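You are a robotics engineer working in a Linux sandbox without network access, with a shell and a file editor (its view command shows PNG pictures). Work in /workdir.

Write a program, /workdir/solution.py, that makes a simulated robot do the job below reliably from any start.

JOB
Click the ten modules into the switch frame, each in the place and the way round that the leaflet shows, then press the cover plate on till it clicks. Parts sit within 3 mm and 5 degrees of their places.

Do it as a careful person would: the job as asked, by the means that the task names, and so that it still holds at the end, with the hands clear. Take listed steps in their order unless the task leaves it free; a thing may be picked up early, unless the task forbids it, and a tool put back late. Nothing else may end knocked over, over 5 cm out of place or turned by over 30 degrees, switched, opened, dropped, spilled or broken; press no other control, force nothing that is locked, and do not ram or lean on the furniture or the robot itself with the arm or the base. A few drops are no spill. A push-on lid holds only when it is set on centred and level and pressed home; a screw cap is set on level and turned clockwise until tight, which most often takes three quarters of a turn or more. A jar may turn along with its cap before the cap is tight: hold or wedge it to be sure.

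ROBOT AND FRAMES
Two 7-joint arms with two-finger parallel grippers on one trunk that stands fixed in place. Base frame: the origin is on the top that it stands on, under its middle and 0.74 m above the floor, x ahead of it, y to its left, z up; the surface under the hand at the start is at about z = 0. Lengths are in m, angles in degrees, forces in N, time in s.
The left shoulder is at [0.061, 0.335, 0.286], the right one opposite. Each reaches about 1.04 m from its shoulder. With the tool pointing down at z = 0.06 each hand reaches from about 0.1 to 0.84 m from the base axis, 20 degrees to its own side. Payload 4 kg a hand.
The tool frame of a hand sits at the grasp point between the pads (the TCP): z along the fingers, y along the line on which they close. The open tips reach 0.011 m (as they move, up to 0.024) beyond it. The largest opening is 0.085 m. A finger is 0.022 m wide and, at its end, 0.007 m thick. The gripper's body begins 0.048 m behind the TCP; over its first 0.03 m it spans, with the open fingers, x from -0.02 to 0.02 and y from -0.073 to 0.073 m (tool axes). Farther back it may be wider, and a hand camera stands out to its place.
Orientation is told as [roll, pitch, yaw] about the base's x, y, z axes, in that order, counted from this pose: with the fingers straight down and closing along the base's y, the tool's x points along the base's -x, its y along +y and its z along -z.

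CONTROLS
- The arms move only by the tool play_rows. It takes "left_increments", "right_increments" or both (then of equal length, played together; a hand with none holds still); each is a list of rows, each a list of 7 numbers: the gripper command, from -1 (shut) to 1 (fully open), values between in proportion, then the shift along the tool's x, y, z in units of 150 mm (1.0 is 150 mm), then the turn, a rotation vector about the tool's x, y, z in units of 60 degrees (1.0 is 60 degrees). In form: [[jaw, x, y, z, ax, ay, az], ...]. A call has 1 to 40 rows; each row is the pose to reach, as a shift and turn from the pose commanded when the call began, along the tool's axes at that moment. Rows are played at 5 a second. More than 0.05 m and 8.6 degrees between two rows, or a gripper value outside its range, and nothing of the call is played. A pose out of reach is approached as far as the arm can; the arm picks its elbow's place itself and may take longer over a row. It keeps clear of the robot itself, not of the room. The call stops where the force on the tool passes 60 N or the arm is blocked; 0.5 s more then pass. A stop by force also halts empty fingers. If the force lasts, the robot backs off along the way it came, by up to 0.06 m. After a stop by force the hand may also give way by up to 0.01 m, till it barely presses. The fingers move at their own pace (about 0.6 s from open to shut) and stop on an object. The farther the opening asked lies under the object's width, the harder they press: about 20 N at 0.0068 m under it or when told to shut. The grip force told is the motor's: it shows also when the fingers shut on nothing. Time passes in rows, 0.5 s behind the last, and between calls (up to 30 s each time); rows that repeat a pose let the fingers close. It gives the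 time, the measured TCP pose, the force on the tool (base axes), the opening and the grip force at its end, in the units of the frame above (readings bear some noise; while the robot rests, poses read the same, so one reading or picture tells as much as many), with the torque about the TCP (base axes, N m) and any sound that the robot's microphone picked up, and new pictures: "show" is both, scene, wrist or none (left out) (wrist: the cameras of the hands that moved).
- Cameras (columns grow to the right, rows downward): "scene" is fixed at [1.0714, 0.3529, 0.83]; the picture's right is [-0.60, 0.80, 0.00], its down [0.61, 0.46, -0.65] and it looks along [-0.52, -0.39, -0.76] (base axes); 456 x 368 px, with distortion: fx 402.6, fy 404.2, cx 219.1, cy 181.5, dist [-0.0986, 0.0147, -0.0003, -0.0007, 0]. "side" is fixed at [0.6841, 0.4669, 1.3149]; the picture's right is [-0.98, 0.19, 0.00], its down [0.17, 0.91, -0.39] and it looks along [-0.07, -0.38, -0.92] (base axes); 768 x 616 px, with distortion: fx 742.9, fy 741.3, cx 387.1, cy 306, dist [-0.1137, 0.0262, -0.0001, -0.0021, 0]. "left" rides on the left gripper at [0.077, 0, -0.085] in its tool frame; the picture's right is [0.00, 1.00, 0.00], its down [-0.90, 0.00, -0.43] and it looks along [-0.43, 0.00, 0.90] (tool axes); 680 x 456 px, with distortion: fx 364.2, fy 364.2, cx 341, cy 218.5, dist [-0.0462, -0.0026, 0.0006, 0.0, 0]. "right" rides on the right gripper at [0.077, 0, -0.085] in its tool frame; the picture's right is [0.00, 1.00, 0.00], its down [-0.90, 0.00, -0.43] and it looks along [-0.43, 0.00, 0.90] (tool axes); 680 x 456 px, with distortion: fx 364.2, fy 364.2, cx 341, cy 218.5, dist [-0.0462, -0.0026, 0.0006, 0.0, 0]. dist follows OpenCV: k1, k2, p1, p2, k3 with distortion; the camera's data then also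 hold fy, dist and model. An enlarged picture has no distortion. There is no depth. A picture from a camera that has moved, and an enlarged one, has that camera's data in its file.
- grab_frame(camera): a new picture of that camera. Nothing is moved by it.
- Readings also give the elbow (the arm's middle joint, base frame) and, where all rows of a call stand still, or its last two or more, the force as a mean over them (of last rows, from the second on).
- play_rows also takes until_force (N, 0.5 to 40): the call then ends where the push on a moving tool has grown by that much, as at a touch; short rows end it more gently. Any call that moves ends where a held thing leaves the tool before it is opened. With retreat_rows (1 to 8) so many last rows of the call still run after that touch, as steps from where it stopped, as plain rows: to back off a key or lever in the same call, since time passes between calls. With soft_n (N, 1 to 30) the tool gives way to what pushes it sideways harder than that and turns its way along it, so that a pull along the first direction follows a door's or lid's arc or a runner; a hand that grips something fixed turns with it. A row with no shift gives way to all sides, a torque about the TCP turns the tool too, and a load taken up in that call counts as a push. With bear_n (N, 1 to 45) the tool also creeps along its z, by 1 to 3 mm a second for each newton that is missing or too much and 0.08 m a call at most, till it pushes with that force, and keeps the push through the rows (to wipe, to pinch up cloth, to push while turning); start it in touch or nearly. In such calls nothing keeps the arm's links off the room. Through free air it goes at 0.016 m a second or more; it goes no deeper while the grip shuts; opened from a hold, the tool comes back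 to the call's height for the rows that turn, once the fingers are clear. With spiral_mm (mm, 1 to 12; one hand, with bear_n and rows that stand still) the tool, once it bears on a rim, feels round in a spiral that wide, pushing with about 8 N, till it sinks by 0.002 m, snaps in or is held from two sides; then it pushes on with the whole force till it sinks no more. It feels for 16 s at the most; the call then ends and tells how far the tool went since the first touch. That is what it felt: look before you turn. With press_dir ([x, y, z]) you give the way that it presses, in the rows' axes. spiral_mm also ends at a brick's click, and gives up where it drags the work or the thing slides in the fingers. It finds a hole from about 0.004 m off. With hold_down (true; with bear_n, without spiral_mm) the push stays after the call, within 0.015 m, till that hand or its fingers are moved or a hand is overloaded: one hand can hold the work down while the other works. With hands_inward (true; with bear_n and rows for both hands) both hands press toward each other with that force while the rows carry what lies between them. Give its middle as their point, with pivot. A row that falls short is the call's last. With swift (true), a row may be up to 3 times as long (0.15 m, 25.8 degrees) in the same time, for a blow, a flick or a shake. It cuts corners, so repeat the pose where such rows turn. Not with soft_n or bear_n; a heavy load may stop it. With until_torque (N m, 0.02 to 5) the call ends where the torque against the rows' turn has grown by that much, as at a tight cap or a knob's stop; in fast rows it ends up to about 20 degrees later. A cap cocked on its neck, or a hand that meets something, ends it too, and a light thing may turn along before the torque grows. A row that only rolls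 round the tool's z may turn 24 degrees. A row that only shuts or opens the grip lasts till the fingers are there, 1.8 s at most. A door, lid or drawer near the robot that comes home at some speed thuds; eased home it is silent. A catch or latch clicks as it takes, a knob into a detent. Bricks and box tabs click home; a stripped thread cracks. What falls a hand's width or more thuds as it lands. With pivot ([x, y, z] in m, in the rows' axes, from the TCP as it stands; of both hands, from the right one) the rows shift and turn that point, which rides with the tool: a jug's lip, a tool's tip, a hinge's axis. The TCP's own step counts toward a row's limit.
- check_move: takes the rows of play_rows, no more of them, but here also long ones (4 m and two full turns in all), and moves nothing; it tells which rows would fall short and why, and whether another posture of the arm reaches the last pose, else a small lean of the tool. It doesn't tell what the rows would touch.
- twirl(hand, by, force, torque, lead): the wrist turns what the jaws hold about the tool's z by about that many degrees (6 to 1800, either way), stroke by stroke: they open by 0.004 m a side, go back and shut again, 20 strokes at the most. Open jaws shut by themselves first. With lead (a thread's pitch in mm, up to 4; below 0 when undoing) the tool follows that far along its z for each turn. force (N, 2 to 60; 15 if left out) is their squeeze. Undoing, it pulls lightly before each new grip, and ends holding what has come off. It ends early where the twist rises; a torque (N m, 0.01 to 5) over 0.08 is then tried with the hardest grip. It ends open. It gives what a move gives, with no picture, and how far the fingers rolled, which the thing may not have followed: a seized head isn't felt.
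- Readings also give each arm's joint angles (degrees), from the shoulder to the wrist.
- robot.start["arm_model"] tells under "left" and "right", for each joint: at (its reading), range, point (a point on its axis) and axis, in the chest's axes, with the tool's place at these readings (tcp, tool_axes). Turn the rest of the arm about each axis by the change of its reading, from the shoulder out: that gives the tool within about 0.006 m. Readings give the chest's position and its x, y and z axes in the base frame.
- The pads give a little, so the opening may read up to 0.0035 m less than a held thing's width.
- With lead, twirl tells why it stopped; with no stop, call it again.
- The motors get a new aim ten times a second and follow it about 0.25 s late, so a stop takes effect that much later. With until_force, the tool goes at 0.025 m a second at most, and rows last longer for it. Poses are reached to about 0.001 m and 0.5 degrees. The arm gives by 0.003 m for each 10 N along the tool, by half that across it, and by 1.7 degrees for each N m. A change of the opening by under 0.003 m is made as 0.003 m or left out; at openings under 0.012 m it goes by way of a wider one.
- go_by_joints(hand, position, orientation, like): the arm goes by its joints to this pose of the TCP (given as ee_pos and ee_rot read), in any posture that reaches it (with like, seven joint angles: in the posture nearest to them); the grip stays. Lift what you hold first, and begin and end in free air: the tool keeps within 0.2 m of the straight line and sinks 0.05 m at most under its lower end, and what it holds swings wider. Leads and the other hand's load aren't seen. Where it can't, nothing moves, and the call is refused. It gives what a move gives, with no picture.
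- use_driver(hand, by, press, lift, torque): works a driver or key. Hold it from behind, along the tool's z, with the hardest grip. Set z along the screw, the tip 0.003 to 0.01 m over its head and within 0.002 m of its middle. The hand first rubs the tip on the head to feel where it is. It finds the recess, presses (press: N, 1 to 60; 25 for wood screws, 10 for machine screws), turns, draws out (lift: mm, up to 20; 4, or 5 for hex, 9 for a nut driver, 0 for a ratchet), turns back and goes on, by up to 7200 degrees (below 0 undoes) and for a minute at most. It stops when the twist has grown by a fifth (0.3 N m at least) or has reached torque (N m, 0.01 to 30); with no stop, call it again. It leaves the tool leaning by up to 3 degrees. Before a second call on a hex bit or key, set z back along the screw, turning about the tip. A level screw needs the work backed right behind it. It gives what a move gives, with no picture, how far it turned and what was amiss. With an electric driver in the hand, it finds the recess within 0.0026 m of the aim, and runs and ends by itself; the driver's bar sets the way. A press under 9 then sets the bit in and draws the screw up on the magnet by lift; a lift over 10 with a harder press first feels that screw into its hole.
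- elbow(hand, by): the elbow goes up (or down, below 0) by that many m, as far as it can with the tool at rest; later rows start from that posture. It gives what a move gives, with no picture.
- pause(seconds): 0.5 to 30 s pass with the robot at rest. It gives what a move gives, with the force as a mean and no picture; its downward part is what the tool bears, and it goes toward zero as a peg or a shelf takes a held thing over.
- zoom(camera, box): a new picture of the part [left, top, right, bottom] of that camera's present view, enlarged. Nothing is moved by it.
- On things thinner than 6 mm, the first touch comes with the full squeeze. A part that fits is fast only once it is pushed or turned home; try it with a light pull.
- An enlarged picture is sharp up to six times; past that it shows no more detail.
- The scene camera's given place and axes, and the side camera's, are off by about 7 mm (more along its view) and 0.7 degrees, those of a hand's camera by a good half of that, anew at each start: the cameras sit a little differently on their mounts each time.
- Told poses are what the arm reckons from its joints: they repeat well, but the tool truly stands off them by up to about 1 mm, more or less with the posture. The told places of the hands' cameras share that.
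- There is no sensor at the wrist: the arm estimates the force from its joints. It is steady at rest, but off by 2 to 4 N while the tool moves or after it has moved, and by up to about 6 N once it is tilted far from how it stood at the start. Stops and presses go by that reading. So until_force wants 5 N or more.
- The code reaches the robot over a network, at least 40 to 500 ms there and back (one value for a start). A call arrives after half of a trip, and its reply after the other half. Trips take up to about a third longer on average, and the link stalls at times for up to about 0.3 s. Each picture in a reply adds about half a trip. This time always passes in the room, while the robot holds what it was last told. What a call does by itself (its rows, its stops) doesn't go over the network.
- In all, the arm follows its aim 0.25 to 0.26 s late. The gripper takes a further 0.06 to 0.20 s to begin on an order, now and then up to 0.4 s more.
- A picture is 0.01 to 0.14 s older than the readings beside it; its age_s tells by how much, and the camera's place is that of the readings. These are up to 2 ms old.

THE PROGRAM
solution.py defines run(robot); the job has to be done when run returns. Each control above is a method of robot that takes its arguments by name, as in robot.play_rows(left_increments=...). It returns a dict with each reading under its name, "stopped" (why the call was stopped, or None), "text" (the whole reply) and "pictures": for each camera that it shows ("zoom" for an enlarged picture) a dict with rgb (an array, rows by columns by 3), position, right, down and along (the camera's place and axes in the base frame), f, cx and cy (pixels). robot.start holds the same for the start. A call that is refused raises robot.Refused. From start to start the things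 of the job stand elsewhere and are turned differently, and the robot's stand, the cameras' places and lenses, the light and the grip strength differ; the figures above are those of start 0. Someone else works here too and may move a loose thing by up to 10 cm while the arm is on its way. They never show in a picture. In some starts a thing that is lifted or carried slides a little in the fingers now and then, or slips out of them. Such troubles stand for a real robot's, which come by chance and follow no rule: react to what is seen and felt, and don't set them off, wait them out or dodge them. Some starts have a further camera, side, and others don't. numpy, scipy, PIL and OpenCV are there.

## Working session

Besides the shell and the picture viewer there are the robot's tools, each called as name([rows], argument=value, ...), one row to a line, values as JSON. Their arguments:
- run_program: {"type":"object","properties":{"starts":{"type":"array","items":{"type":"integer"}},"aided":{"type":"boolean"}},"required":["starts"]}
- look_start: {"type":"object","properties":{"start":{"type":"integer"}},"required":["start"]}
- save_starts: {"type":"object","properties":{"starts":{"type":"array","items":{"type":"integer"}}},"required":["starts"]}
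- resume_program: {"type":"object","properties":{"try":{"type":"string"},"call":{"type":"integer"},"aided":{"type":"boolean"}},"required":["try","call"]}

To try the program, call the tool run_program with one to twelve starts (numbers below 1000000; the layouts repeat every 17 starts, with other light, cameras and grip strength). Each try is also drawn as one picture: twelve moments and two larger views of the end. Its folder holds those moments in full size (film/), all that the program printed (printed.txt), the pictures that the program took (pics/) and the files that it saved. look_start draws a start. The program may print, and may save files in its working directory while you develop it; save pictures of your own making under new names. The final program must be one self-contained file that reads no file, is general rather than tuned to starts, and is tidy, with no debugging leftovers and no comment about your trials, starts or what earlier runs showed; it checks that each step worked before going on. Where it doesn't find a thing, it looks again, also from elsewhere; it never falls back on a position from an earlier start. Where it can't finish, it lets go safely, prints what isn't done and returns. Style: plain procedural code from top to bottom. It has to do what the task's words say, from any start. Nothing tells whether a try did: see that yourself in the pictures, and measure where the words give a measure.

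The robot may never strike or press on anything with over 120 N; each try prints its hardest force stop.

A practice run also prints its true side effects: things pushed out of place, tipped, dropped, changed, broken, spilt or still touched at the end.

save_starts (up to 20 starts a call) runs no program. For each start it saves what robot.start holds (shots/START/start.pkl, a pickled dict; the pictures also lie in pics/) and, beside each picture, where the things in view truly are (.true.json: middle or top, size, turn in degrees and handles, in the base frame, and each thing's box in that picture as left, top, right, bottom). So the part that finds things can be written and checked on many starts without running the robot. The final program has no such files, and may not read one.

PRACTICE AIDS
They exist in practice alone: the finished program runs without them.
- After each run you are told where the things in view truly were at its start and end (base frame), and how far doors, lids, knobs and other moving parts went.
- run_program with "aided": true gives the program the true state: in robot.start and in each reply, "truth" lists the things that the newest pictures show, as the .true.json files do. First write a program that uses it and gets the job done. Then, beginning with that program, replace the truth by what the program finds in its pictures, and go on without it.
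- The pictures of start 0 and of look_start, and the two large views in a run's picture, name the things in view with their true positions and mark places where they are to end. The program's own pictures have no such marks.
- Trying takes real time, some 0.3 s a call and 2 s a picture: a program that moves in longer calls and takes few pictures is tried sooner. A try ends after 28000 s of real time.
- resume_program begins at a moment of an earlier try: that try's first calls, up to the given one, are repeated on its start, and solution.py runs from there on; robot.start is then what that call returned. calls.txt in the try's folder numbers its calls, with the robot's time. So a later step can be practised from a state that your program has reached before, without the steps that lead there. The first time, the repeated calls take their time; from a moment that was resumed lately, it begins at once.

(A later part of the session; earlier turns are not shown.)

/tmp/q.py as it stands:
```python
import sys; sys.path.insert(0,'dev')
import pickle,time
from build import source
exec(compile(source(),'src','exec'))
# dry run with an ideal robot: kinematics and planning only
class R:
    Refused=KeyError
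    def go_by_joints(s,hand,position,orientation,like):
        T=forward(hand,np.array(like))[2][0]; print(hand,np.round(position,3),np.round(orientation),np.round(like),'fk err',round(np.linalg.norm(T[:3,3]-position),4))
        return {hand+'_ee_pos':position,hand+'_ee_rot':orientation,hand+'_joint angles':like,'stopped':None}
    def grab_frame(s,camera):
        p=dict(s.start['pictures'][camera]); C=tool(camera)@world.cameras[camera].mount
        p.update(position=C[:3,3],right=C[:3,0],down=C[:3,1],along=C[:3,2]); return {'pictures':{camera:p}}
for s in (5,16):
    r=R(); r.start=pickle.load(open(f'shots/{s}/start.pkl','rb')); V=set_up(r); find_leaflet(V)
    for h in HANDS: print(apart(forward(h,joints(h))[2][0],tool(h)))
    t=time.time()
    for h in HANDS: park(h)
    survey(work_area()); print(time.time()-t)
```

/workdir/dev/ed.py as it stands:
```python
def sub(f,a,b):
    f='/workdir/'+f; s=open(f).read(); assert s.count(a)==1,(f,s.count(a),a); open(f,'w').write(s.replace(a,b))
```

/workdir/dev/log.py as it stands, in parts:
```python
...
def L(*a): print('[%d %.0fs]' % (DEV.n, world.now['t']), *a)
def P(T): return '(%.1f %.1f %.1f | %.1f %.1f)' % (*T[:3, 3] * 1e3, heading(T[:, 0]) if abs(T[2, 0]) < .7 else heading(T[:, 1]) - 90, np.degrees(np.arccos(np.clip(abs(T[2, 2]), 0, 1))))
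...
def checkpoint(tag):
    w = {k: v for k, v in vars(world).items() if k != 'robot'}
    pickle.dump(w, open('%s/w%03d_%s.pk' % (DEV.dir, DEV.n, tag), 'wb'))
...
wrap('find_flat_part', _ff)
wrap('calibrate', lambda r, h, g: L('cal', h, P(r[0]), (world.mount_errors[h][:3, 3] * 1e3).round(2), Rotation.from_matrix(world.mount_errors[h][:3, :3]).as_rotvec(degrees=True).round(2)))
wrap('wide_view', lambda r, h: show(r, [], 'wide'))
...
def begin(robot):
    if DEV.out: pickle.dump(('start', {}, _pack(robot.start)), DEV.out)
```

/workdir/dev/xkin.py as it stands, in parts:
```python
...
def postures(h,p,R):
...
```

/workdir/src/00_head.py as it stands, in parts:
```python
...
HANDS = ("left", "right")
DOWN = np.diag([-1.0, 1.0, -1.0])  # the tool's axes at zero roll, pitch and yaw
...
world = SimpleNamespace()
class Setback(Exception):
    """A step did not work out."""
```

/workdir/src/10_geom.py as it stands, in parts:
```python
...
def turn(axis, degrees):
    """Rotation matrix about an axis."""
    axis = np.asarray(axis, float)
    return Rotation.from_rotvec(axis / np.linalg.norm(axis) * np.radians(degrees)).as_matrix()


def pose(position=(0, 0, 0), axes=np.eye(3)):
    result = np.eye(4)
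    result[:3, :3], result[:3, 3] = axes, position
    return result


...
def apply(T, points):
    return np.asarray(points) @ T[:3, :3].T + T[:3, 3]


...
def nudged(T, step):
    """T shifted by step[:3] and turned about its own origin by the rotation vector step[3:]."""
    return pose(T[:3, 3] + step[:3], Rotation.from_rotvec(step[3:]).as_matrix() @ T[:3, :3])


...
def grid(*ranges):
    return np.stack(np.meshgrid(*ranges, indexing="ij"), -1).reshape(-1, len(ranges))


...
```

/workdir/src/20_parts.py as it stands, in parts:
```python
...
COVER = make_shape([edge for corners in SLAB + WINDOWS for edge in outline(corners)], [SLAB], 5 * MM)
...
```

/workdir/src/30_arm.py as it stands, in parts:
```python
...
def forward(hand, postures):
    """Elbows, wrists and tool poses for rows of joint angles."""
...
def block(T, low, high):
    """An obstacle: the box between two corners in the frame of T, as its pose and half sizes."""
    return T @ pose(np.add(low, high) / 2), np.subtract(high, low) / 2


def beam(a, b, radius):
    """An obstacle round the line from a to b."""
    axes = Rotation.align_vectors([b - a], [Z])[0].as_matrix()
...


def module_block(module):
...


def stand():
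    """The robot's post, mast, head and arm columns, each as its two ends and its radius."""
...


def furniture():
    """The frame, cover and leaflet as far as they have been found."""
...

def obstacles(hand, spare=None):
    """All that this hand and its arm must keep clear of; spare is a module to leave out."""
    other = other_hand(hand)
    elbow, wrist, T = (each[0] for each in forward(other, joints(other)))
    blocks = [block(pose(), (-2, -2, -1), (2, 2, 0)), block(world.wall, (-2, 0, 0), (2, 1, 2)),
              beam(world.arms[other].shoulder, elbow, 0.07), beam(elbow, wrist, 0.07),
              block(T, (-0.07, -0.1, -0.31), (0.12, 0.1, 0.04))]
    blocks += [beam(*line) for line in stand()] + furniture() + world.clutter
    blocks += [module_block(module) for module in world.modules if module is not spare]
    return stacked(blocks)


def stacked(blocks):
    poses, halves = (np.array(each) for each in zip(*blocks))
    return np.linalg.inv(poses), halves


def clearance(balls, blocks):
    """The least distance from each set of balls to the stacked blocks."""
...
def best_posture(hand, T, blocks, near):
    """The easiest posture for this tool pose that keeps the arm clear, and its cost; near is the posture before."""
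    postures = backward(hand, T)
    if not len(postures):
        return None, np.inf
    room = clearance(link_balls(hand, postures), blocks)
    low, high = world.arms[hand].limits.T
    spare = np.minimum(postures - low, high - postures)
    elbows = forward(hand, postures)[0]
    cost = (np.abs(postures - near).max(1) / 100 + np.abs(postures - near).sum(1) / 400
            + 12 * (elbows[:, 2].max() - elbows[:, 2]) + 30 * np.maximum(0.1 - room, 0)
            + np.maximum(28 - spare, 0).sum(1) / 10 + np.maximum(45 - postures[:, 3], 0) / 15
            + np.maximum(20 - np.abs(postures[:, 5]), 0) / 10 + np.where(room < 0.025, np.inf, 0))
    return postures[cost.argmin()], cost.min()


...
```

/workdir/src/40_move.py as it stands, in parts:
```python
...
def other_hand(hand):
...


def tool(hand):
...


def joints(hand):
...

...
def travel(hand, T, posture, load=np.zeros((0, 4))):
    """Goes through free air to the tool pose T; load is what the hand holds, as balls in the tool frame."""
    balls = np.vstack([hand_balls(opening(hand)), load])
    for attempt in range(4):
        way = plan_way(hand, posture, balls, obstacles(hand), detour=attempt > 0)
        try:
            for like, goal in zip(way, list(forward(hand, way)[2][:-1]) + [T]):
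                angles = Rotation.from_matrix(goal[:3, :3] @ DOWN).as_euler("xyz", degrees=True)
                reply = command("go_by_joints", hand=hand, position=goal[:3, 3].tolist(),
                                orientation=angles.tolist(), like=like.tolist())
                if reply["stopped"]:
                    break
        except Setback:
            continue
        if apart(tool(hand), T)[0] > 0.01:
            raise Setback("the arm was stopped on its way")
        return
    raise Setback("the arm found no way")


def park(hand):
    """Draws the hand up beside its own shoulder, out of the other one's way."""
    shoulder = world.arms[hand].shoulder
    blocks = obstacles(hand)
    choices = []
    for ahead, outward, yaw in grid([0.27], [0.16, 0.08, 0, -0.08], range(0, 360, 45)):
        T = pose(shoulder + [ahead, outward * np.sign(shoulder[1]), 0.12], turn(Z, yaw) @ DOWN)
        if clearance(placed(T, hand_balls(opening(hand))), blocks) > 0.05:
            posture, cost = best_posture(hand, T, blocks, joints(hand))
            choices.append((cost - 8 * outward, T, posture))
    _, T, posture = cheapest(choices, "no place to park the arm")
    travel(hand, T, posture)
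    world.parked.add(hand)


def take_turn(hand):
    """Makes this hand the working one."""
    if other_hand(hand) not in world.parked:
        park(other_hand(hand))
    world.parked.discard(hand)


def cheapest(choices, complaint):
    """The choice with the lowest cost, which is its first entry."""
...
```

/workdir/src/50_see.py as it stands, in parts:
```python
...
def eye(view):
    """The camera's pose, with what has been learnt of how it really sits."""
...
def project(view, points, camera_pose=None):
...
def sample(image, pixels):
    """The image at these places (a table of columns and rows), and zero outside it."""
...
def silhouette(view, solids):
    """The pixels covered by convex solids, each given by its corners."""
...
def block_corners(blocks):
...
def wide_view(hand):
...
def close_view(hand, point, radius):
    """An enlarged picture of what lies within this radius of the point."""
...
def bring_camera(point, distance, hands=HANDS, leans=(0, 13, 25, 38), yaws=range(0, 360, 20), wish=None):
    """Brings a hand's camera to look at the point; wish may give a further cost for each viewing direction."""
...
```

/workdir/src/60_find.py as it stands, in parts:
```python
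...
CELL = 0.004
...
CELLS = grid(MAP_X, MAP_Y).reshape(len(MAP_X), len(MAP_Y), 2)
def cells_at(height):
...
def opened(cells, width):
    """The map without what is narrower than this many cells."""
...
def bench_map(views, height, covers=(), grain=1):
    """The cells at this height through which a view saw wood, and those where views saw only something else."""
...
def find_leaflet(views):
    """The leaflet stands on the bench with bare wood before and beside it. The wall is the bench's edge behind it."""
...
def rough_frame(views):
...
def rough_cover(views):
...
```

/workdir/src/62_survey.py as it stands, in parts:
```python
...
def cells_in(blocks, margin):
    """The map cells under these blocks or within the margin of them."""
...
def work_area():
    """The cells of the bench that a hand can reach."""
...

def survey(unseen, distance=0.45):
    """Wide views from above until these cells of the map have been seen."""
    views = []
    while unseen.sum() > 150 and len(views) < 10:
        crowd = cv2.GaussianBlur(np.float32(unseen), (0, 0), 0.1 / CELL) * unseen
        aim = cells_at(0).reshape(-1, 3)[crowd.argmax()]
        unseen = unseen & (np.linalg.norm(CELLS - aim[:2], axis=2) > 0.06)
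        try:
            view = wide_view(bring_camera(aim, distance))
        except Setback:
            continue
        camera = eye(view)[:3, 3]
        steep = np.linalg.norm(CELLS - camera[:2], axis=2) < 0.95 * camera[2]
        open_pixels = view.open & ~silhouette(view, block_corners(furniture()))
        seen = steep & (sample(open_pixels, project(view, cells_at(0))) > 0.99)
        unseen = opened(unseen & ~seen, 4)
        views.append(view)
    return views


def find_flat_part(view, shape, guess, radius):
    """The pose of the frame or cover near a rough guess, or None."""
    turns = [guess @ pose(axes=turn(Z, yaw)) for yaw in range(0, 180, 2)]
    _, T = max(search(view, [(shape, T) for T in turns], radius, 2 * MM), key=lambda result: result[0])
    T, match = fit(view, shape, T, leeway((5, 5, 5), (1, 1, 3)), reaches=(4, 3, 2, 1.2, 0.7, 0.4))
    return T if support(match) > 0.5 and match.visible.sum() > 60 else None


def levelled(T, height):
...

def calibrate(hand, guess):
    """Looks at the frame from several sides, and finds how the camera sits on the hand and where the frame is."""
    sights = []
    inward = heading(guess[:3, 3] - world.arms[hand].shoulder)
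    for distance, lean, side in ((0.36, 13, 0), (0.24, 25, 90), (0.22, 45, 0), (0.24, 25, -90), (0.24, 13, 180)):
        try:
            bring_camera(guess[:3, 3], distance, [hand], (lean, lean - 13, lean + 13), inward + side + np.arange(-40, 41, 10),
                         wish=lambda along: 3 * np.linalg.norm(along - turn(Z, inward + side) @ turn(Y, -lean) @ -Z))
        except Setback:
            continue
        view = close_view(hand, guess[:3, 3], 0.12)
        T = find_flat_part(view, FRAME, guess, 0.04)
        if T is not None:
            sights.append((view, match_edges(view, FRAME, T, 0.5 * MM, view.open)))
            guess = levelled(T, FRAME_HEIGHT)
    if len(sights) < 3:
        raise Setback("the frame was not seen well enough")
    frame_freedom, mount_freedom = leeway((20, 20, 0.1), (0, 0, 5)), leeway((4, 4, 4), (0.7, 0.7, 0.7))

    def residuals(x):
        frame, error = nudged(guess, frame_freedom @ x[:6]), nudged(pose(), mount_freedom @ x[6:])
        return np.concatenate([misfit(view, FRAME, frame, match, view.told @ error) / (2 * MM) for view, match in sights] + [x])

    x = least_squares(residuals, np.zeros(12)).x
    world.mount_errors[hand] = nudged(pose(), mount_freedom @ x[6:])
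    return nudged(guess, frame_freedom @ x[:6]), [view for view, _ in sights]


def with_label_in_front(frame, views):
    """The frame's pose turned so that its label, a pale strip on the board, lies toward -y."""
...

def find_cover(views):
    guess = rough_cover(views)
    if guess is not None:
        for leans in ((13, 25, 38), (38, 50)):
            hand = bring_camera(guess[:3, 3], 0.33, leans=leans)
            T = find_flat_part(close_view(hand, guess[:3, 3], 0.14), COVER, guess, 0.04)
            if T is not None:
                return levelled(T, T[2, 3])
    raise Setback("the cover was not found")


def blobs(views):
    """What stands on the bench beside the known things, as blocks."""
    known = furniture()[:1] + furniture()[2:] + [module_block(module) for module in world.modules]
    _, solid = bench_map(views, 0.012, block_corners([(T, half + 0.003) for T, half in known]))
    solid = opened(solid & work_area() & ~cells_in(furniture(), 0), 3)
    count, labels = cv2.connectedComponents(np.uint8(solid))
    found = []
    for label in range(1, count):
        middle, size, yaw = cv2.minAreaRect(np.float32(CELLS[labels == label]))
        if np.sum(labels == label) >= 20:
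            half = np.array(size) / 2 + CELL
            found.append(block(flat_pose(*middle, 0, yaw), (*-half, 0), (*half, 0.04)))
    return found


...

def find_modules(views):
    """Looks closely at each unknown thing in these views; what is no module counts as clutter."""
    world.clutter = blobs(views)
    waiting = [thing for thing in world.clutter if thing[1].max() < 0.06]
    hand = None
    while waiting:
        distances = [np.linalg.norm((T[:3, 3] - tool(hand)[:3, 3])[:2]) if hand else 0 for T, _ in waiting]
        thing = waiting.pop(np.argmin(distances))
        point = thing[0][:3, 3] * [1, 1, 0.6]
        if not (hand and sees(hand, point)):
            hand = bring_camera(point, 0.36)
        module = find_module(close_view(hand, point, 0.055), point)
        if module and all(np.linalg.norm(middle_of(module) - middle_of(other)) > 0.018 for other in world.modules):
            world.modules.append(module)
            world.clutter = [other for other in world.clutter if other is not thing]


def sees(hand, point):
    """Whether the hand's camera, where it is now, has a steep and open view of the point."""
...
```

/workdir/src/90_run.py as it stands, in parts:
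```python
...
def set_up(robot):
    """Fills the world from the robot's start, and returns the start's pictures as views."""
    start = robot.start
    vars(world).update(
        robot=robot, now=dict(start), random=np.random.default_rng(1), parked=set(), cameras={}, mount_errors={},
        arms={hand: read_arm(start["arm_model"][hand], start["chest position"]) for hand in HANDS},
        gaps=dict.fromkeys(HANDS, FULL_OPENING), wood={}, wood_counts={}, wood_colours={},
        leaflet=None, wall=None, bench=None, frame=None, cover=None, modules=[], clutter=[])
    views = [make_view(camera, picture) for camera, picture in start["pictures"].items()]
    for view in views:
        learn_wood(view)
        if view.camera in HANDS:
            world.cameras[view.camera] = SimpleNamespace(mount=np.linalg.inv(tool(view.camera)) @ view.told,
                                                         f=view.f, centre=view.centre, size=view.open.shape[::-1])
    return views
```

```bash
cd /workdir && python3 - <<'E'
import sys; sys.path.insert(0,'dev')
from ed import sub
s=open('src/30_arm.py').read()
a=s.index('def obstacles('); b=s.index('def stacked')
s=s[:a]+'''def room_blocks():
    return [block(pose(), (-2, -2, -1), (2, 2, 0)), block(world.wall, (-2, 0, 0), (2, 1, 2))] + [beam(*line) for line in stand()]


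def obstacles(hand, spare=None, as_now=False):
    """All that this hand and its arm must keep clear of, the other arm parked or as it is now.

    Spare is a module to leave out.
    """
    other = other_hand(hand)
    elbow, wrist, T = (each[0] for each in forward(other, joints(other) if as_now else world.parking[other]))
    blocks = [beam(world.arms[other].shoulder, elbow, 0.06), beam(elbow, wrist, 0.06),
              block(T, (-0.1, -0.1, -0.31), (0.1, 0.1, 0.03))]
    blocks += [module_block(module) for module in world.modules if module is not spare]
    return stacked(blocks + room_blocks() + furniture() + world.clutter)


'''+s[b:]
open('src/30_arm.py','w').write(s)
sub('src/30_arm.py','''            + np.maximum(20 - np.abs(postures[:, 5]), 0) / 10 + np.where(room < 0.025, np.inf, 0))''','''            + np.maximum(20 - np.abs(postures[:, 5]), 0) / 10 + np.maximum(np.abs(postures[:, 4]) - 90, 0) / 20
            + np.where(room < 0.025, np.inf, 0))''')
s=open('src/40_move.py').read()
a=s.index('def park('); b=s.index('def take_turn')
s=s[:a]+'''def parking_posture(hand):
    """A posture with the hand drawn up before its own shoulder, out of the other one's way."""
    shoulder = world.arms[hand].shoulder
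    blocks = stacked(room_blocks() + furniture())
    choices = []
    for outward, yaw in grid([0.1, 0.05, 0, -0.05, -0.1], [0, 90]):
        T = pose(shoulder + [0.21, outward * np.sign(shoulder[1]), 0.09], turn(Z, yaw) @ DOWN)
        if clearance(np.array([[*T[:3, 3] + 0.1 * Z, 0.11]]), blocks) > 0.03:
            posture, cost = best_posture(hand, T, blocks, np.array([0, -15, 0, 110, 0, 85, 90]))
            choices.append((cost - 6 * outward, posture))
    return cheapest(choices, "no place to park the arm")[1]


def park(hand):
    posture = np.append(world.parking[hand][:6], joints(hand)[6].clip(-160, 160))
    travel(hand, forward(hand, posture)[2][0], posture)
    world.parked.add(hand)


'''+s[b:]
s=s.replace('balls, obstacles(hand), detour','balls, obstacles(hand, as_now=True), detour')
open('src/40_move.py','w').write(s)
s=open('src/62_survey.py').read()
a=s.index('def survey('); b=s.index('def find_flat_part')
s=s[:a]+'''def survey(focus):
    """Takes wide views from above, first round the focus, until all the work area has been seen.

    After each one it yields the views so far and the cells that they have seen steeply.
    """
    unseen, views = work_area(), []
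    seen = np.zeros_like(unseen)
    nearness = np.exp(-np.linalg.norm(CELLS - focus[:2], axis=2) / 0.25)
    while unseen.sum() > 100:
        crowd = cv2.GaussianBlur(np.float32(unseen), (0, 0), 0.08 / CELL) * unseen * nearness
        aim = cells_at(0).reshape(-1, 3)[crowd.argmax()]
        unseen &= np.linalg.norm(CELLS - aim[:2], axis=2) > 0.08
        try:
            view = wide_view(bring_camera(aim, 0.45))
        except Setback:
            continue
        camera = eye(view)[:3, 3]
        steep = np.linalg.norm(CELLS - camera[:2], axis=2) < camera[2]
        open_pixels = view.open & ~silhouette(view, block_corners(furniture()))
        seen |= steep & (sample(open_pixels, project(view, cells_at(0))) > 0.99)
        unseen = opened(unseen & ~seen & ~cells_in(furniture(), 0), 4)
        views.append(view)
        yield views, seen


'''+s[b:]
a=s.index('def find_cover('); b=s.index('def blobs')
s=s[:a]+'''def find_frame():
    """Finds the frame, and on it how the hands' cameras sit."""
    for views, _ in survey(apply(world.leaflet, -0.25 * Y)):
        guess = rough_frame(views)
        if guess is not None:
            try:
                world.frame = guess
                frames, sights = zip(*(calibrate(hand) for hand in sorted(HANDS, key=lambda hand: hand in world.parked)))
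                world.frame = with_label_in_front(world.frame, sights[0] + sights[1])
                return
            except Setback:
                world.frame = None
    raise Setback("the frame was not found")


def find_cover(views):
    """The cover's pose if these views show it, else None."""
    guess = rough_cover(views)
    if guess is None:
        return None
    hand = bring_camera(guess[:3, 3], 0.33, leans=(13, 25, 38, 50))
    T = find_flat_part(close_view(hand, guess[:3, 3], 0.14), COVER, guess, 0.04)
    return None if T is None else levelled(T, T[2, 3])


'''+s[b:]
s+='''

def find_parts(focus):
    """Surveys the bench until the cover and all ten modules are known."""
    for views, seen in survey(focus):
        if world.cover is None:
            world.cover = find_cover(views)
        find_modules(views, seen)
        world.bare = world.bare & ~seen | bench_map(views, 0.012)[0] & seen
        if world.cover is not None and len(world.modules) >= 10:
            return
'''
open('src/62_survey.py','w').write(s)
sub('src/62_survey.py','def calibrate(hand, guess):','def calibrate(hand):')
sub('src/62_survey.py','''    sights = []
    inward''','''    sights, guess = [], world.frame
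    inward''')
sub('src/62_survey.py','''    return nudged(guess, frame_freedom @ x[:6]), [view for view, _ in sights]''','''    world.frame = nudged(guess, frame_freedom @ x[:6])
    return [view for view, _ in sights]''')
sub('src/62_survey.py','''                frames, sights = zip(*(calibrate(hand) for hand in sorted(HANDS, key=lambda hand: hand in world.parked)))
                world.frame = with_label_in_front(world.frame, sights[0] + sights[1])
''','''                first, second = sorted(HANDS, key=lambda hand: hand in world.parked)
                close_views = calibrate(first) + calibrate(second)
                world.frame = with_label_in_front(world.frame, close_views)
''')
sub('src/62_survey.py','''def blobs(views):
    """What stands on the bench beside the known things, as blocks."""''','''def blobs(views, seen):
    """What stands on the seen cells of the bench beside the known things, as blocks."""''')
sub('src/62_survey.py','solid & work_area() &','solid & seen & work_area() &')
sub('src/62_survey.py','def find_modules(views):','def find_modules(views, seen):')
sub('src/62_survey.py','''    world.clutter = blobs(views)
    waiting = [thing for thing in world.clutter if thing[1].max() < 0.06]
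    hand = None
    while waiting:
        distances = [np.linalg.norm((T[:3, 3] - tool(hand)[:3, 3])[:2]) if hand else 0 for T, _ in waiting]
        thing = waiting.pop(np.argmin(distances))
        point = thing[0][:3, 3] * [1, 1, 0.6]
        if not (hand and sees(hand, point)):
            hand = bring_camera(point, 0.36)
''','''    world.clutter = blobs(views, seen)
    waiting = [thing for thing in world.clutter if thing[1].max() < 0.06]
    while waiting:
        hand = working_hand()
        waiting.sort(key=lambda thing: not sees(hand, thing[0][:3, 3]))
        thing = waiting.pop(0)
        point = thing[0][:3, 3] * [1, 1, 0.6]
        if not sees(hand, point):
            hand = bring_camera(point, 0.4)
''')
sub('src/40_move.py','def take_turn(hand):','''def working_hand():
    return min(HANDS, key=lambda hand: hand in world.parked)


def take_turn(hand):''')
sub('src/62_survey.py','''                first, second = sorted(HANDS, key=lambda hand: hand in world.parked)
                close_views = calibrate(first) + calibrate(second)
''','''                first = working_hand()
                close_views = calibrate(first) + calibrate(other_hand(first))
''')
sub('src/90_run.py','leaflet=None,','parking={}, bare=np.zeros(CELLS.shape[:2], bool), leaflet=None,')
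sub('dev/log.py',"lambda r, h, g: L('cal', h, P(r[0]),","lambda r, h: L('cal', h, P(world.frame),")
E
cat > dev/x1.py <<'E'
def run(robot):
    begin(robot)
    find_leaflet(set_up(robot))
    world.parking = {hand: parking_posture(hand) for hand in HANDS}
    find_frame(); L('frame', P(world.frame))
    find_parts(world.frame[:3, 3])
    L(len(world.modules), [(T[:2, 3].round(3), h.round(3)) for T, h in world.clutter])
    checkpoint('found')
E
sed -i 's/for h in HANDS: park(h)/world.parking={h:parking_posture(h) for h in HANDS}; print(world.parking)/; s/survey(work_area())/list(survey(apply(world.leaflet,-.25*Y)))/' /tmp/q.py; python3 /tmp/q.py | cut -c1-200; python3 dev/build.py dev/log.py dev/x1.py
```

```text
(np.float64(0.007276512654630683), np.float64(0.050210037532981866))
(np.float64(0.012802056554475326), np.float64(0.07571342180327545))
{'left': array([ -8.72135678, -11.53656714,  12.66608552, 103.59272307,
         2.51543266,  87.67260097, 111.03735293]), 'right': array([  8.715155  , -11.53104639, -12.6721612 , 103.59731848,
        -2.51544986,  87.66235717, 158.96309807])}
right [ 0.27  -0.23   0.376] [ 0.  0. 51.] [   9.  -12.  -13.  104.   -3.   88. -150.] fk err 0.0
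left [0.58  0.046 0.345] [ -0.  18. 100.] [ 17.  32.  -8.  59. -11.  79.  58.] fk err 0.0
left [0.27  0.43  0.376] [ -0.   0. 143.] [ -9. -12.  13. 104.   3.  88.  58.] fk err 0.0
right [ 0.698 -0.164  0.301] [ -0. -19. -20.] [ 11.  40. -21.  55.  28.  74. 129.] fk err 0.0
right [0.303 0.196 0.346] [ -0.  19. -60.] [ 61.  31.   8.  61. -21.  81.  68.] fk err 0.0
right [ 0.282 -0.255  0.347] [  -0.    6. -100.] [ -4. -13. -12. 110.  -8.  81.  74.] fk err 0.0
right [ 0.27  -0.23   0.376] [ -0.   0. -85.] [  9. -12. -13. 104.  -3.  88.  74.] fk err 0.0
left [0.749 0.284 0.345] [  -0.   18. -180.] [ 7. 42.  6. 41. -3. 79. -3.] fk err 0.0
left [0.27  0.43  0.376] [   0.    0. -156.] [ -9. -12.  13. 104.   3.  88.  -3.] fk err 0.0
right [ 0.786 -0.22   0.301] [ -0. -19. -20.] [ 12.  53.  -6.  27.  16.  84. 146.] fk err 0.0
right [ 0.709 -0.23   0.301] [ -0. -19. -40.] [ 14.  42.  -7.  50.  21.  79. 119.] fk err 0.0
right [ 0.19  -0.328  0.333] [  -0.   -6. -160.] [ -5. -21.  -6. 118.   0.  89.  20.] fk err 0.0
1.5299103260040283
(np.float64(0.012717459662618587), np.float64(0.07773060578003398))
(np.float64(0.00841885706260997), np.float64(0.04016476421829428))
{'left': array([ -8.72492992, -11.53974606,  12.66258426, 103.58570262,
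         2.51541394,  87.6828698 , 111.03780419]), 'right': array([ 69.93561621, -14.13562368,  32.22389599, 103.59161078,
         7.48530355,  88.44889542, 141.29515207])}
right [ 0.27  -0.23   0.376] [ 0.  0. -2.] [ 70. -14.  32. 104.   7.  88. 139.] fk err 0.0
left [0.376 0.186 0.345] [   0.   18. -100.] [  55.   11.   20.   91.   13.   87. -117.] fk err 0.0
left [0.424 0.458 0.345] [   0.   18. -100.] [ 24.   6.  33.  97.  15.  72. -75.] fk err 0.0
left [0.27  0.43  0.376] [ -0.   0. -84.] [ -9. -12.  13. 104.   3.  88. -75.] fk err 0.0
right [ 0.296 -0.245  0.346] [  0.  18. -80.] [ 55. -12.  46. 109. -10.  79.  92.] fk err 0.0
right [ 0.27  -0.23   0.376] [  0.   0. -49.] [ 70. -14.  32. 104.   7.  88.  92.] fk err 0.0
left [0.711 0.352 0.301] [  0. -20. -20.] [   5.   37.   22.   61.  -25.   68. -143.] fk err 0.0
left [0.54  0.726 0.345] [   0.   18. -100.] [-29.  34.   7.  55.   9.  78. -46.] fk err 0.0
left [0.499 0.163 0.425] [  15.    2. -130.] [  5.  11. -18.  75.   1.  80. -72.] fk err 0.0
left [0.114 0.08  0.345] [   0.   18. -180.] [ 42. -12. -46. 109.  10.  79. -90.] fk err 0.0
left [0.583 0.196 0.358] [-14. -10. -42.] [   7.   32.    3.   56.  -18.   93. -141.] fk err 0.0
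left [0.812 0.42  0.301] [  0. -20.   0.] [  -2.   58.   38.   21.  -37.   86. -165.] fk err 0.0
left [0.27  0.43  0.376] [-0.  0.  1.] [  -9.  -12.   13.  104.    3.   88. -160.] fk err 0.0
right [ 0.204 -0.392  0.347] [  6.  -1. -42.] [ 19. -29.  25. 117.   8.  86. 141.] fk err 0.0
right [ 0.132 -0.429  0.346] [  0.  18. -80.] [ -5. -20.  40. 113.   2.  97. 142.] fk err 0.0
1.5981769561767578
1107 lines
```

run_program(starts=[0,16,54321])

```text
start 0: the program ran to its end; ended at 125 s after 45 calls; force stops 0; side effects: none; picture: runs/008_start0/film.png
truly, at the start (base frame, m): light switch middle [0.473, 0.016, 0.011], turned -56.0 degrees; light switch middle [0.421, 0.175, 0.011], turned 51.0 degrees; fan regulator middle [0.649, -0.1, 0.022], turned -8.0 degrees; light switch middle [0.278, 0.123, 0.011], turned -32.0 degrees; light switch middle [0.671, -0.198, 0.011], turned -153.0 degrees; power switch middle [0.264, -0.028, 0.011], turned 156.0 degrees; indicator module middle [0.572, -0.186, 0.011], turned 115.0 degrees; socket module middle [0.799, 0.147, 0.016], turned 34.0 degrees; blank module middle [0.458, -0.158, 0.01], turned 66.0 degrees; charger module middle [0.386, -0.086, 0.01], turned -154.0 degrees; cover plate middle [0.858, -0.045, 0.022], turned -171.0 degrees; leaflet middle [0.62, -0.346, 0.133], turned -180.0 degrees; insulating tape roll middle [0.16, -0.378, 0.009], turned -180.0 degrees
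truly, at the end (base frame, m): light switch middle [0.473, 0.016, 0.011], turned -56.0 degrees; light switch middle [0.421, 0.175, 0.011], turned 51.0 degrees; fan regulator middle [0.649, -0.1, 0.022], turned -8.0 degrees; light switch middle [0.278, 0.123, 0.011], turned -32.0 degrees; light switch middle [0.671, -0.198, 0.011], turned -153.0 degrees; power switch middle [0.264, -0.028, 0.011], turned 156.0 degrees; indicator module middle [0.572, -0.186, 0.011], turned 115.0 degrees; socket module middle [0.799, 0.147, 0.016], turned 34.0 degrees; blank module middle [0.458, -0.158, 0.01], turned 66.0 degrees; charger module middle [0.386, -0.086, 0.01], turned -154.0 degrees; cover plate middle [0.858, -0.045, 0.022], turned -171.0 degrees; batten rest middle [0.858, -0.045, 0.009], turned -174.0 degrees; insulating tape roll middle [0.16, -0.378, 0.009], turned -180.0 degrees
94s] flat ('(858.5 -44.6 26.3 | 9.0 0.5)', np.float64(0.94))
[29 98s] travel right (282.8 -175.5 307.9 | 160.1 18.5) q [-10.   7. -34. 104.  -9.  84. 137.] dq 2.2
[30 98s] module near [ 0.24 -0.16] None judged [(-1.78, 0.56), (-1.8, 0.55), (-1.82, 0.55)]
[31 98s] module near [ 0.266 -0.02 ] (False, 'side', array([263.4, -27.6,  10.4]), '(249.3 -21.3 8.9 | -24.1 84.6)') judged [(0.96, 0.74), (0.24, 0.67), (0.49, 0.41)]
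[32 98s] module near [0.278 0.126] (False, 'side', array([281.7, 121.9,  10.4]), '(294.7 113.7 8.9 | -212.3 84.6)') judged [(0.93, 0.7), (0.52, 0.53), (0.26, 0.52)]
[33 105s] travel right (409.3 -122.2 307.9 | 120.1 18.5) q [  6.  16. -14.  91. -15.  77. 104.] dq 1.1
[34 105s] module near [ 0.386 -0.083] (False, 'side', array([386.7, -85.8,  10.4]), '(372.7 -92.4 8.9 | 25.3 84.6)') judged [(0.98, 0.8), (0.6, 0.53), (0.24, 0.72)]
[35 105s] module near [0.472 0.015] (False, 'side', array([475.3,  13.4,  10.3]), '(483.8 0.6 8.9 | -236.6 84.7)') judged [(0.98, 0.72), (0.6, 0.53), (0.71, 0.41)]
[36 110s] travel right (431.0 132.2 307.9 | 100.1 18.5) q [ 39.  32.  -8.  66. -11.  72.  57.] dq 1.9
[37 110s] module near [0.423 0.177] (False, 'side', array([423. , 176.5,  10.5]), '(432.7 188.5 9.0 | -129.0 84.6)') judged [(1.0, 0.75), (0.46, 0.67), (0.3, 0.73)]
[38 114s] travel right (446.2 -204.9 307.9 | 80.1 18.5) q [ 22.  10.  22.  99. -24.  70.  87.] dq 1.0
[39 114s] module near [ 0.454 -0.16 ] (False, 'side', array([ 459.1, -158.2,   10.4]), '(465.3 -144.1 9.0 | -113.9 84.6)') judged [(1.0, 0.8), (0.4, 0.69), (0.51, 0.43)]
[40 114s] module near [ 0.571 -0.184] (False, 'side', array([ 572.1, -184.9,   10.3]), '(565.6 -170.9 8.9 | -64.9 84.6)') judged [(0.96, 0.76), (0.79, 0.59), (0.49, 0.54)]
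[41 114s] module near [ 0.648 -0.104] (True, 'upright', array([ 649.6, -101.3,   15.9]), '(649.6 -101.3 0.4 | 171.4 0.0)') judged [(0.99, 0.8), (0.82, 0.63), (0.64, 0.74)]
[42 114s] module near [ 0.668 -0.196] (False, 'side', array([ 669.9, -200.3,   10.4]), '(656.1 -207.2 9.0 | 26.6 84.6)') judged [(0.97, 0.75), (0.36, 0.54), (0.14, 0.5)]
[43 121s] travel right (270.1 -229.9 375.6 | 107.6 0.0) q [  9. -12. -13. 104.  -3.  88.  87.] dq 0.6
[44 124s] travel left (752.8 156.2 307.1 | -20.0 18.5) q [11. 46. -6. 40.  3. 76.  5.] dq 0.3
[45 124s] module near [0.796 0.14 ] (True, 'upright', array([798.8, 147.4,  15.5]), '(798.8 147.4 -0.0 | 33.5 0.0)') judged [(1.0, 0.8), (1.0, 0.8), (0.55, 0.52)]
[45 124s] 10 [(array([ 0.24, -0.16]), array([0.008, 0.016, 0.02 ]))]

start 16: the program ran to its end; ended at 238 s after 91 calls; force stops 0; side effects: none; picture: runs/008_start16/film.png
truly, at the start (base frame, m): light switch middle [0.332, 0.073, 0.011], turned -31.0 degrees; light switch middle [0.125, 0.116, 0.011], turned 18.0 degrees; fan regulator middle [0.07, -0.097, 0.022], turned 145.0 degrees; light switch middle [0.504, 0.139, 0.011], turned 136.0 degrees; light switch middle [0.162, 0.01, 0.011], turned 88.0 degrees; power switch middle [0.396, 0.103, 0.011], turned -167.0 degrees; indicator module middle [0.379, -0.013, 0.011], turned 58.0 degrees; socket module middle [0.562, 0.2, 0.016], turned -169.0 degrees; blank module middle [0.405, -0.201, 0.01], turned -50.0 degrees; charger module middle [0.209, 0.136, 0.01], turned 139.0 degrees; cover plate middle [0.547, 0.419, 0.022], turned -150.0 degrees; batten rest middle [0.547, 0.419, 0.009], turned -153.0 degrees; leaflet middle [0.613, -0.019, 0.133], turned -135.0 degrees; insulating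 tape roll middle [0.31, -0.366, 0.009], turned -135.0 degrees
truly, at the end (base frame, m): light switch middle [0.332, 0.073, 0.011], turned -31.0 degrees; light switch middle [0.125, 0.116, 0.011], turned 18.0 degrees; fan regulator middle [0.07, -0.097, 0.022], turned 145.0 degrees; light switch middle [0.504, 0.139, 0.011], turned 136.0 degrees; light switch middle [0.162, 0.01, 0.011], turned 88.0 degrees; power switch middle [0.396, 0.103, 0.011], turned -167.0 degrees; indicator module middle [0.379, -0.013, 0.011], turned 58.0 degrees; socket module middle [0.562, 0.2, 0.016], turned -169.0 degrees; blank module middle [0.405, -0.201, 0.01], turned -50.0 degrees; charger module middle [0.209, 0.136, 0.01], turned 139.0 degrees; cover plate middle [0.547, 0.419, 0.022], turned -150.0 degrees; leaflet middle [0.613, -0.019, 0.133], turned -135.0 degrees; batten rest middle [0.547, 0.419, 0.009], turned -153.0 degrees; insulating tape roll middle [0.31, -0.366, 0.009], turned -135.0 degrees
9] (False, 'side', array([ 418.2, -199. ,   10.4]), '(429.1 -210.0 9.0 | -225.4 84.6)') judged [(0.77, 0.76), (0.18, 0.74), (0.31, 0.49)]
[72 188s] travel right (270.0 -229.9 375.9 | 61.3 0.0) q [ 70. -14.  32. 104.   7.  88.  23.] dq 1.6
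[73 194s] travel left (81.6 472.1 307.1 | -120.0 18.4) q [  34.   18.  126.  117.   -4.   89. -144.] dq 9.6
[74 194s] module near [0.058 0.432] None judged [(0.0, 0.0), (0.0, 0.0), (0.0, 0.0)]
[75 202s] travel left (270.0 430.1 375.9 | 155.7 0.0) q [  -9.  -12.   13.  104.    3.   88. -135.] dq 0.9
[75 202s] vias 1
[77 210s] travel right (45.9 -476.4 307.6 | 60.0 18.4) q [-31. -18.  55. 117.   4.  89. 142.] dq 3.0
[78 210s] module near [ 0.069 -0.436] None judged [(0.39, 0.34), (-0.0, 0.34), (-0.27, 0.4)]
[78 210s] vias 1
[80 217s] travel right (155.3 46.3 307.6 | 140.0 18.4) q [ 40.   9. -25. 101. -15.  67.  81.] dq 0.9
[81 217s] module near [0.12  0.076] None judged [(-0.46, 0.51), (-0.82, 0.53), (-0.84, 0.51)]
[82 217s] module near [0.232 0.123] None judged [(-0.06, 0.62), (-0.14, 0.65), (-0.2, 0.7)]
[83 223s] travel right (315.5 -292.1 299.4 | 100.0 6.6) q [-17.  -6. -30. 113.   4.  72.  86.] dq 1.4
[84 223s] module near [ 0.33  -0.374] None judged [(-0.46, 0.49), (-0.45, 0.47), (-0.43, 0.44)]
[85 227s] travel right (347.1 19.0 307.6 | 80.0 18.4) q [ 25.  10. -22.  99.  -8.  57.  38.] dq 0.6
[86 227s] module near [0.355 0.064] (False, 'side', array([343.3,  67.1,  10.4]), '(356.9 60.0 9.0 | -207.5 84.6)') judged [(1.0, 0.77), (0.66, 0.59), (0.53, 0.72)]
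[87 227s] module near [0.524 0.054] None judged [(-0.8, 0.28), (-1.48, 0.34), (-1.52, 0.35)]
[88 227s] module near [0.538 0.152] None judged [(0.44, 0.63), (0.22, 0.56), (-0.0, 0.61)]
[89 234s] travel right (270.0 -229.9 375.9 | 76.4 0.0) q [ 70. -14.  32. 104.   7.  88.  38.] dq 2.4
[90 238s] travel left (586.4 173.9 307.1 | 60.0 18.4) q [ 22.  32.  -8.  66.  23.  83. -92.] dq 0.7
[91 238s] module near [0.61  0.214] None judged [(0.0, 0.0), (0.0, 0.0), (0.0, 0.0)]
[91 238s] 11 [(array([0.058, 0.432]), array([0.032, 0.046, 0.02 ])), (array([ 0.069, -0.436]), array([0.027, 0.016, 0.02 ])), (array([0.12 , 0.076]), array([0.012, 0.012, 0.02 ])), (array([0.232, 0.123]), array([0.025, 0.019, 0.02 ])), (array([ 0.33 , -0.374]), array([0.038, 0.035, 0.02 ])), (array([0.555, 0.353]), array([0.062, 0.026, 0.02 ])), (array([0.524, 0.054]), array([0.018, 0.012, 0.02 ])), (array([0.538, 0.152]), array([0.012, 0.022, 0.02 ])), (array([0.61 , 0.214]), array([0.011, 0.028, 0.02 ]))]

start 54321: the program ran to its end; ended at 140 s after 51 calls; force stops 0; side effects: none; picture: runs/008_start54321/film.png
truly, at the start (base frame, m): light switch middle [0.334, -0.274, 0.011], turned -79.0 degrees; light switch middle [0.308, -0.166, 0.011], turned -104.0 degrees; fan regulator middle [0.491, -0.095, 0.022], turned 4.0 degrees; light switch middle [0.399, -0.124, 0.011], turned -18.0 degrees; light switch middle [0.5, 0.194, 0.011], turned 143.0 degrees; power switch middle [0.225, 0.127, 0.011], turned 11.0 degrees; indicator module middle [0.486, -0.166, 0.011], turned 52.0 degrees; socket module middle [0.708, -0.117, 0.016], turned 64.0 degrees; blank module middle [0.572, 0.136, 0.01], turned -118.0 degrees; charger module middle [0.29, 0.083, 0.01], turned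 -37.0 degrees; cover plate middle [0.863, -0.092, 0.022], turned -171.0 degrees; leaflet middle [0.62, -0.346, 0.133], turned -180.0 degrees; insulating tape roll middle [0.16, -0.378, 0.009], turned -180.0 degrees
truly, at the end (base frame, m): light switch middle [0.334, -0.274, 0.011], turned -79.0 degrees; light switch middle [0.308, -0.166, 0.011], turned -104.0 degrees; fan regulator middle [0.491, -0.095, 0.022], turned 4.0 degrees; light switch middle [0.399, -0.124, 0.011], turned -18.0 degrees; light switch middle [0.5, 0.194, 0.011], turned 143.0 degrees; power switch middle [0.225, 0.127, 0.011], turned 11.0 degrees; indicator module middle [0.486, -0.166, 0.011], turned 52.0 degrees; socket module middle [0.708, -0.117, 0.016], turned 64.0 degrees; blank module middle [0.572, 0.136, 0.01], turned -118.0 degrees; charger module middle [0.29, 0.083, 0.01], turned -37.0 degrees; cover plate middle [0.863, -0.092, 0.022], turned -171.0 degrees; leaflet middle [0.62, -0.346, 0.133], turned -180.0 degrees; insulating tape roll middle [0.16, -0.378, 0.009], turned -180.0 degrees
.8 | 100.0 18.3) q [ 48.  -5.  39. 113. -16.  72.  96.] dq 1.4
[33 106s] module near [ 0.302 -0.164] (False, 'side', array([ 306.3, -169.2,   10.4]), '(302.7 -184.2 9.0 | 76.3 84.6)') judged [(1.0, 0.74), (0.45, 0.68), (0.61, 0.47)]
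[34 106s] module near [ 0.394 -0.122] (False, 'side', array([ 400.3, -126.1,   10.3]), '(415.0 -130.9 8.9 | -198.0 84.6)') judged [(0.96, 0.73), (0.35, 0.48), (0.13, 0.68)]
[35 106s] module near [ 0.484 -0.167] (False, 'side', array([ 485.2, -166.5,   10.3]), '(494.7 -154.3 8.8 | -128.0 84.6)') judged [(0.79, 0.76), (0.25, 0.5), (0.23, 0.47)]
[36 106s] module near [ 0.484 -0.1  ] (True, 'upright', array([489.5, -97.6,  15.6]), '(489.5 -97.6 0.1 | -175.9 0.0)') judged [(0.97, 0.8), (0.97, 0.8), (0.72, 0.74)]
[37 114s] travel right (490.3 150.3 307.8 | 80.0 18.3) q [ 46.  37.   7.  57. -17.  72.  42.] dq 1.6
[38 114s] module near [0.498 0.196] (False, 'side', array([497.2, 194.4,  10.4]), '(485.0 203.8 9.0 | -37.6 84.6)') judged [(1.0, 0.74), (0.6, 0.72), (0.19, 0.71)]
[39 114s] module near [0.57  0.136] (False, 'side', array([570.6, 133.9,  10.4]), '(563.4 120.2 8.9 | 62.4 84.6)') judged [(0.99, 0.8), (0.56, 0.46), (0.47, 0.53)]
[40 119s] travel right (673.1 -151.2 307.8 | 40.0 18.3) q [ 16.  35.   8.  61. -14.  69.  33.] dq 1.5
[41 119s] module near [ 0.708 -0.121] (True, 'upright', array([ 706.5, -117.3,   15.8]), '(706.5 -117.3 0.3 | 63.7 0.0)') judged [(1.0, 0.8), (1.0, 0.8), (0.54, 0.52)]
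[42 123s] travel right (270.0 -230.0 375.7 | 62.8 0.0) q [ 42. -12.  13. 104.   3.  88.  33.] dq 2.4
[43 126s] travel left (733.9 240.6 345.1 | 0.1 18.3) q [  6.  40.  -7.  44.   8.  78. -11.] dq 1.2
[45 131s] travel left (270.0 430.0 375.7 | 31.7 0.0) q [ -9. -12.  13. 104.   3.  88. -11.] dq 2.8
[46 133s] travel right (232.3 -141.7 345.8 | 80.0 18.3) q [ 19. -18.  -7. 116. -18.  71.  58.] dq 0.6
[48 136s] travel right (232.1 -349.9 299.7 | 20.0 6.7) q [-18. -14. -12. 119.   0.  80.  26.] dq 2.2
[49 136s] module near [ 0.154 -0.378] None judged [(-0.59, 0.46), (-0.57, 0.43), (-0.57, 0.42)]
[50 139s] travel right (350.2 -269.0 310.6 | 20.0 5.3) q [-26.  -6. -33. 111.  -5.  69.  14.] dq 1.4
[51 139s] module near [ 0.33  -0.276] (False, 'side', array([ 332.5, -275.5,   10.4]), '(335.5 -290.7 8.9 | -258.6 84.6)') judged [(0.98, 0.74), (0.76, 0.49), (0.57, 0.54)]
[51 139s] 10 [(array([ 0.154, -0.378]), array([0.038, 0.034, 0.02 ])), (array([ 0.518, -0.258]), array([0.114, 0.01 , 0.02 ])), (array([0.656, 0.392]), array([0.012, 0.248, 0.02 ]))]
```

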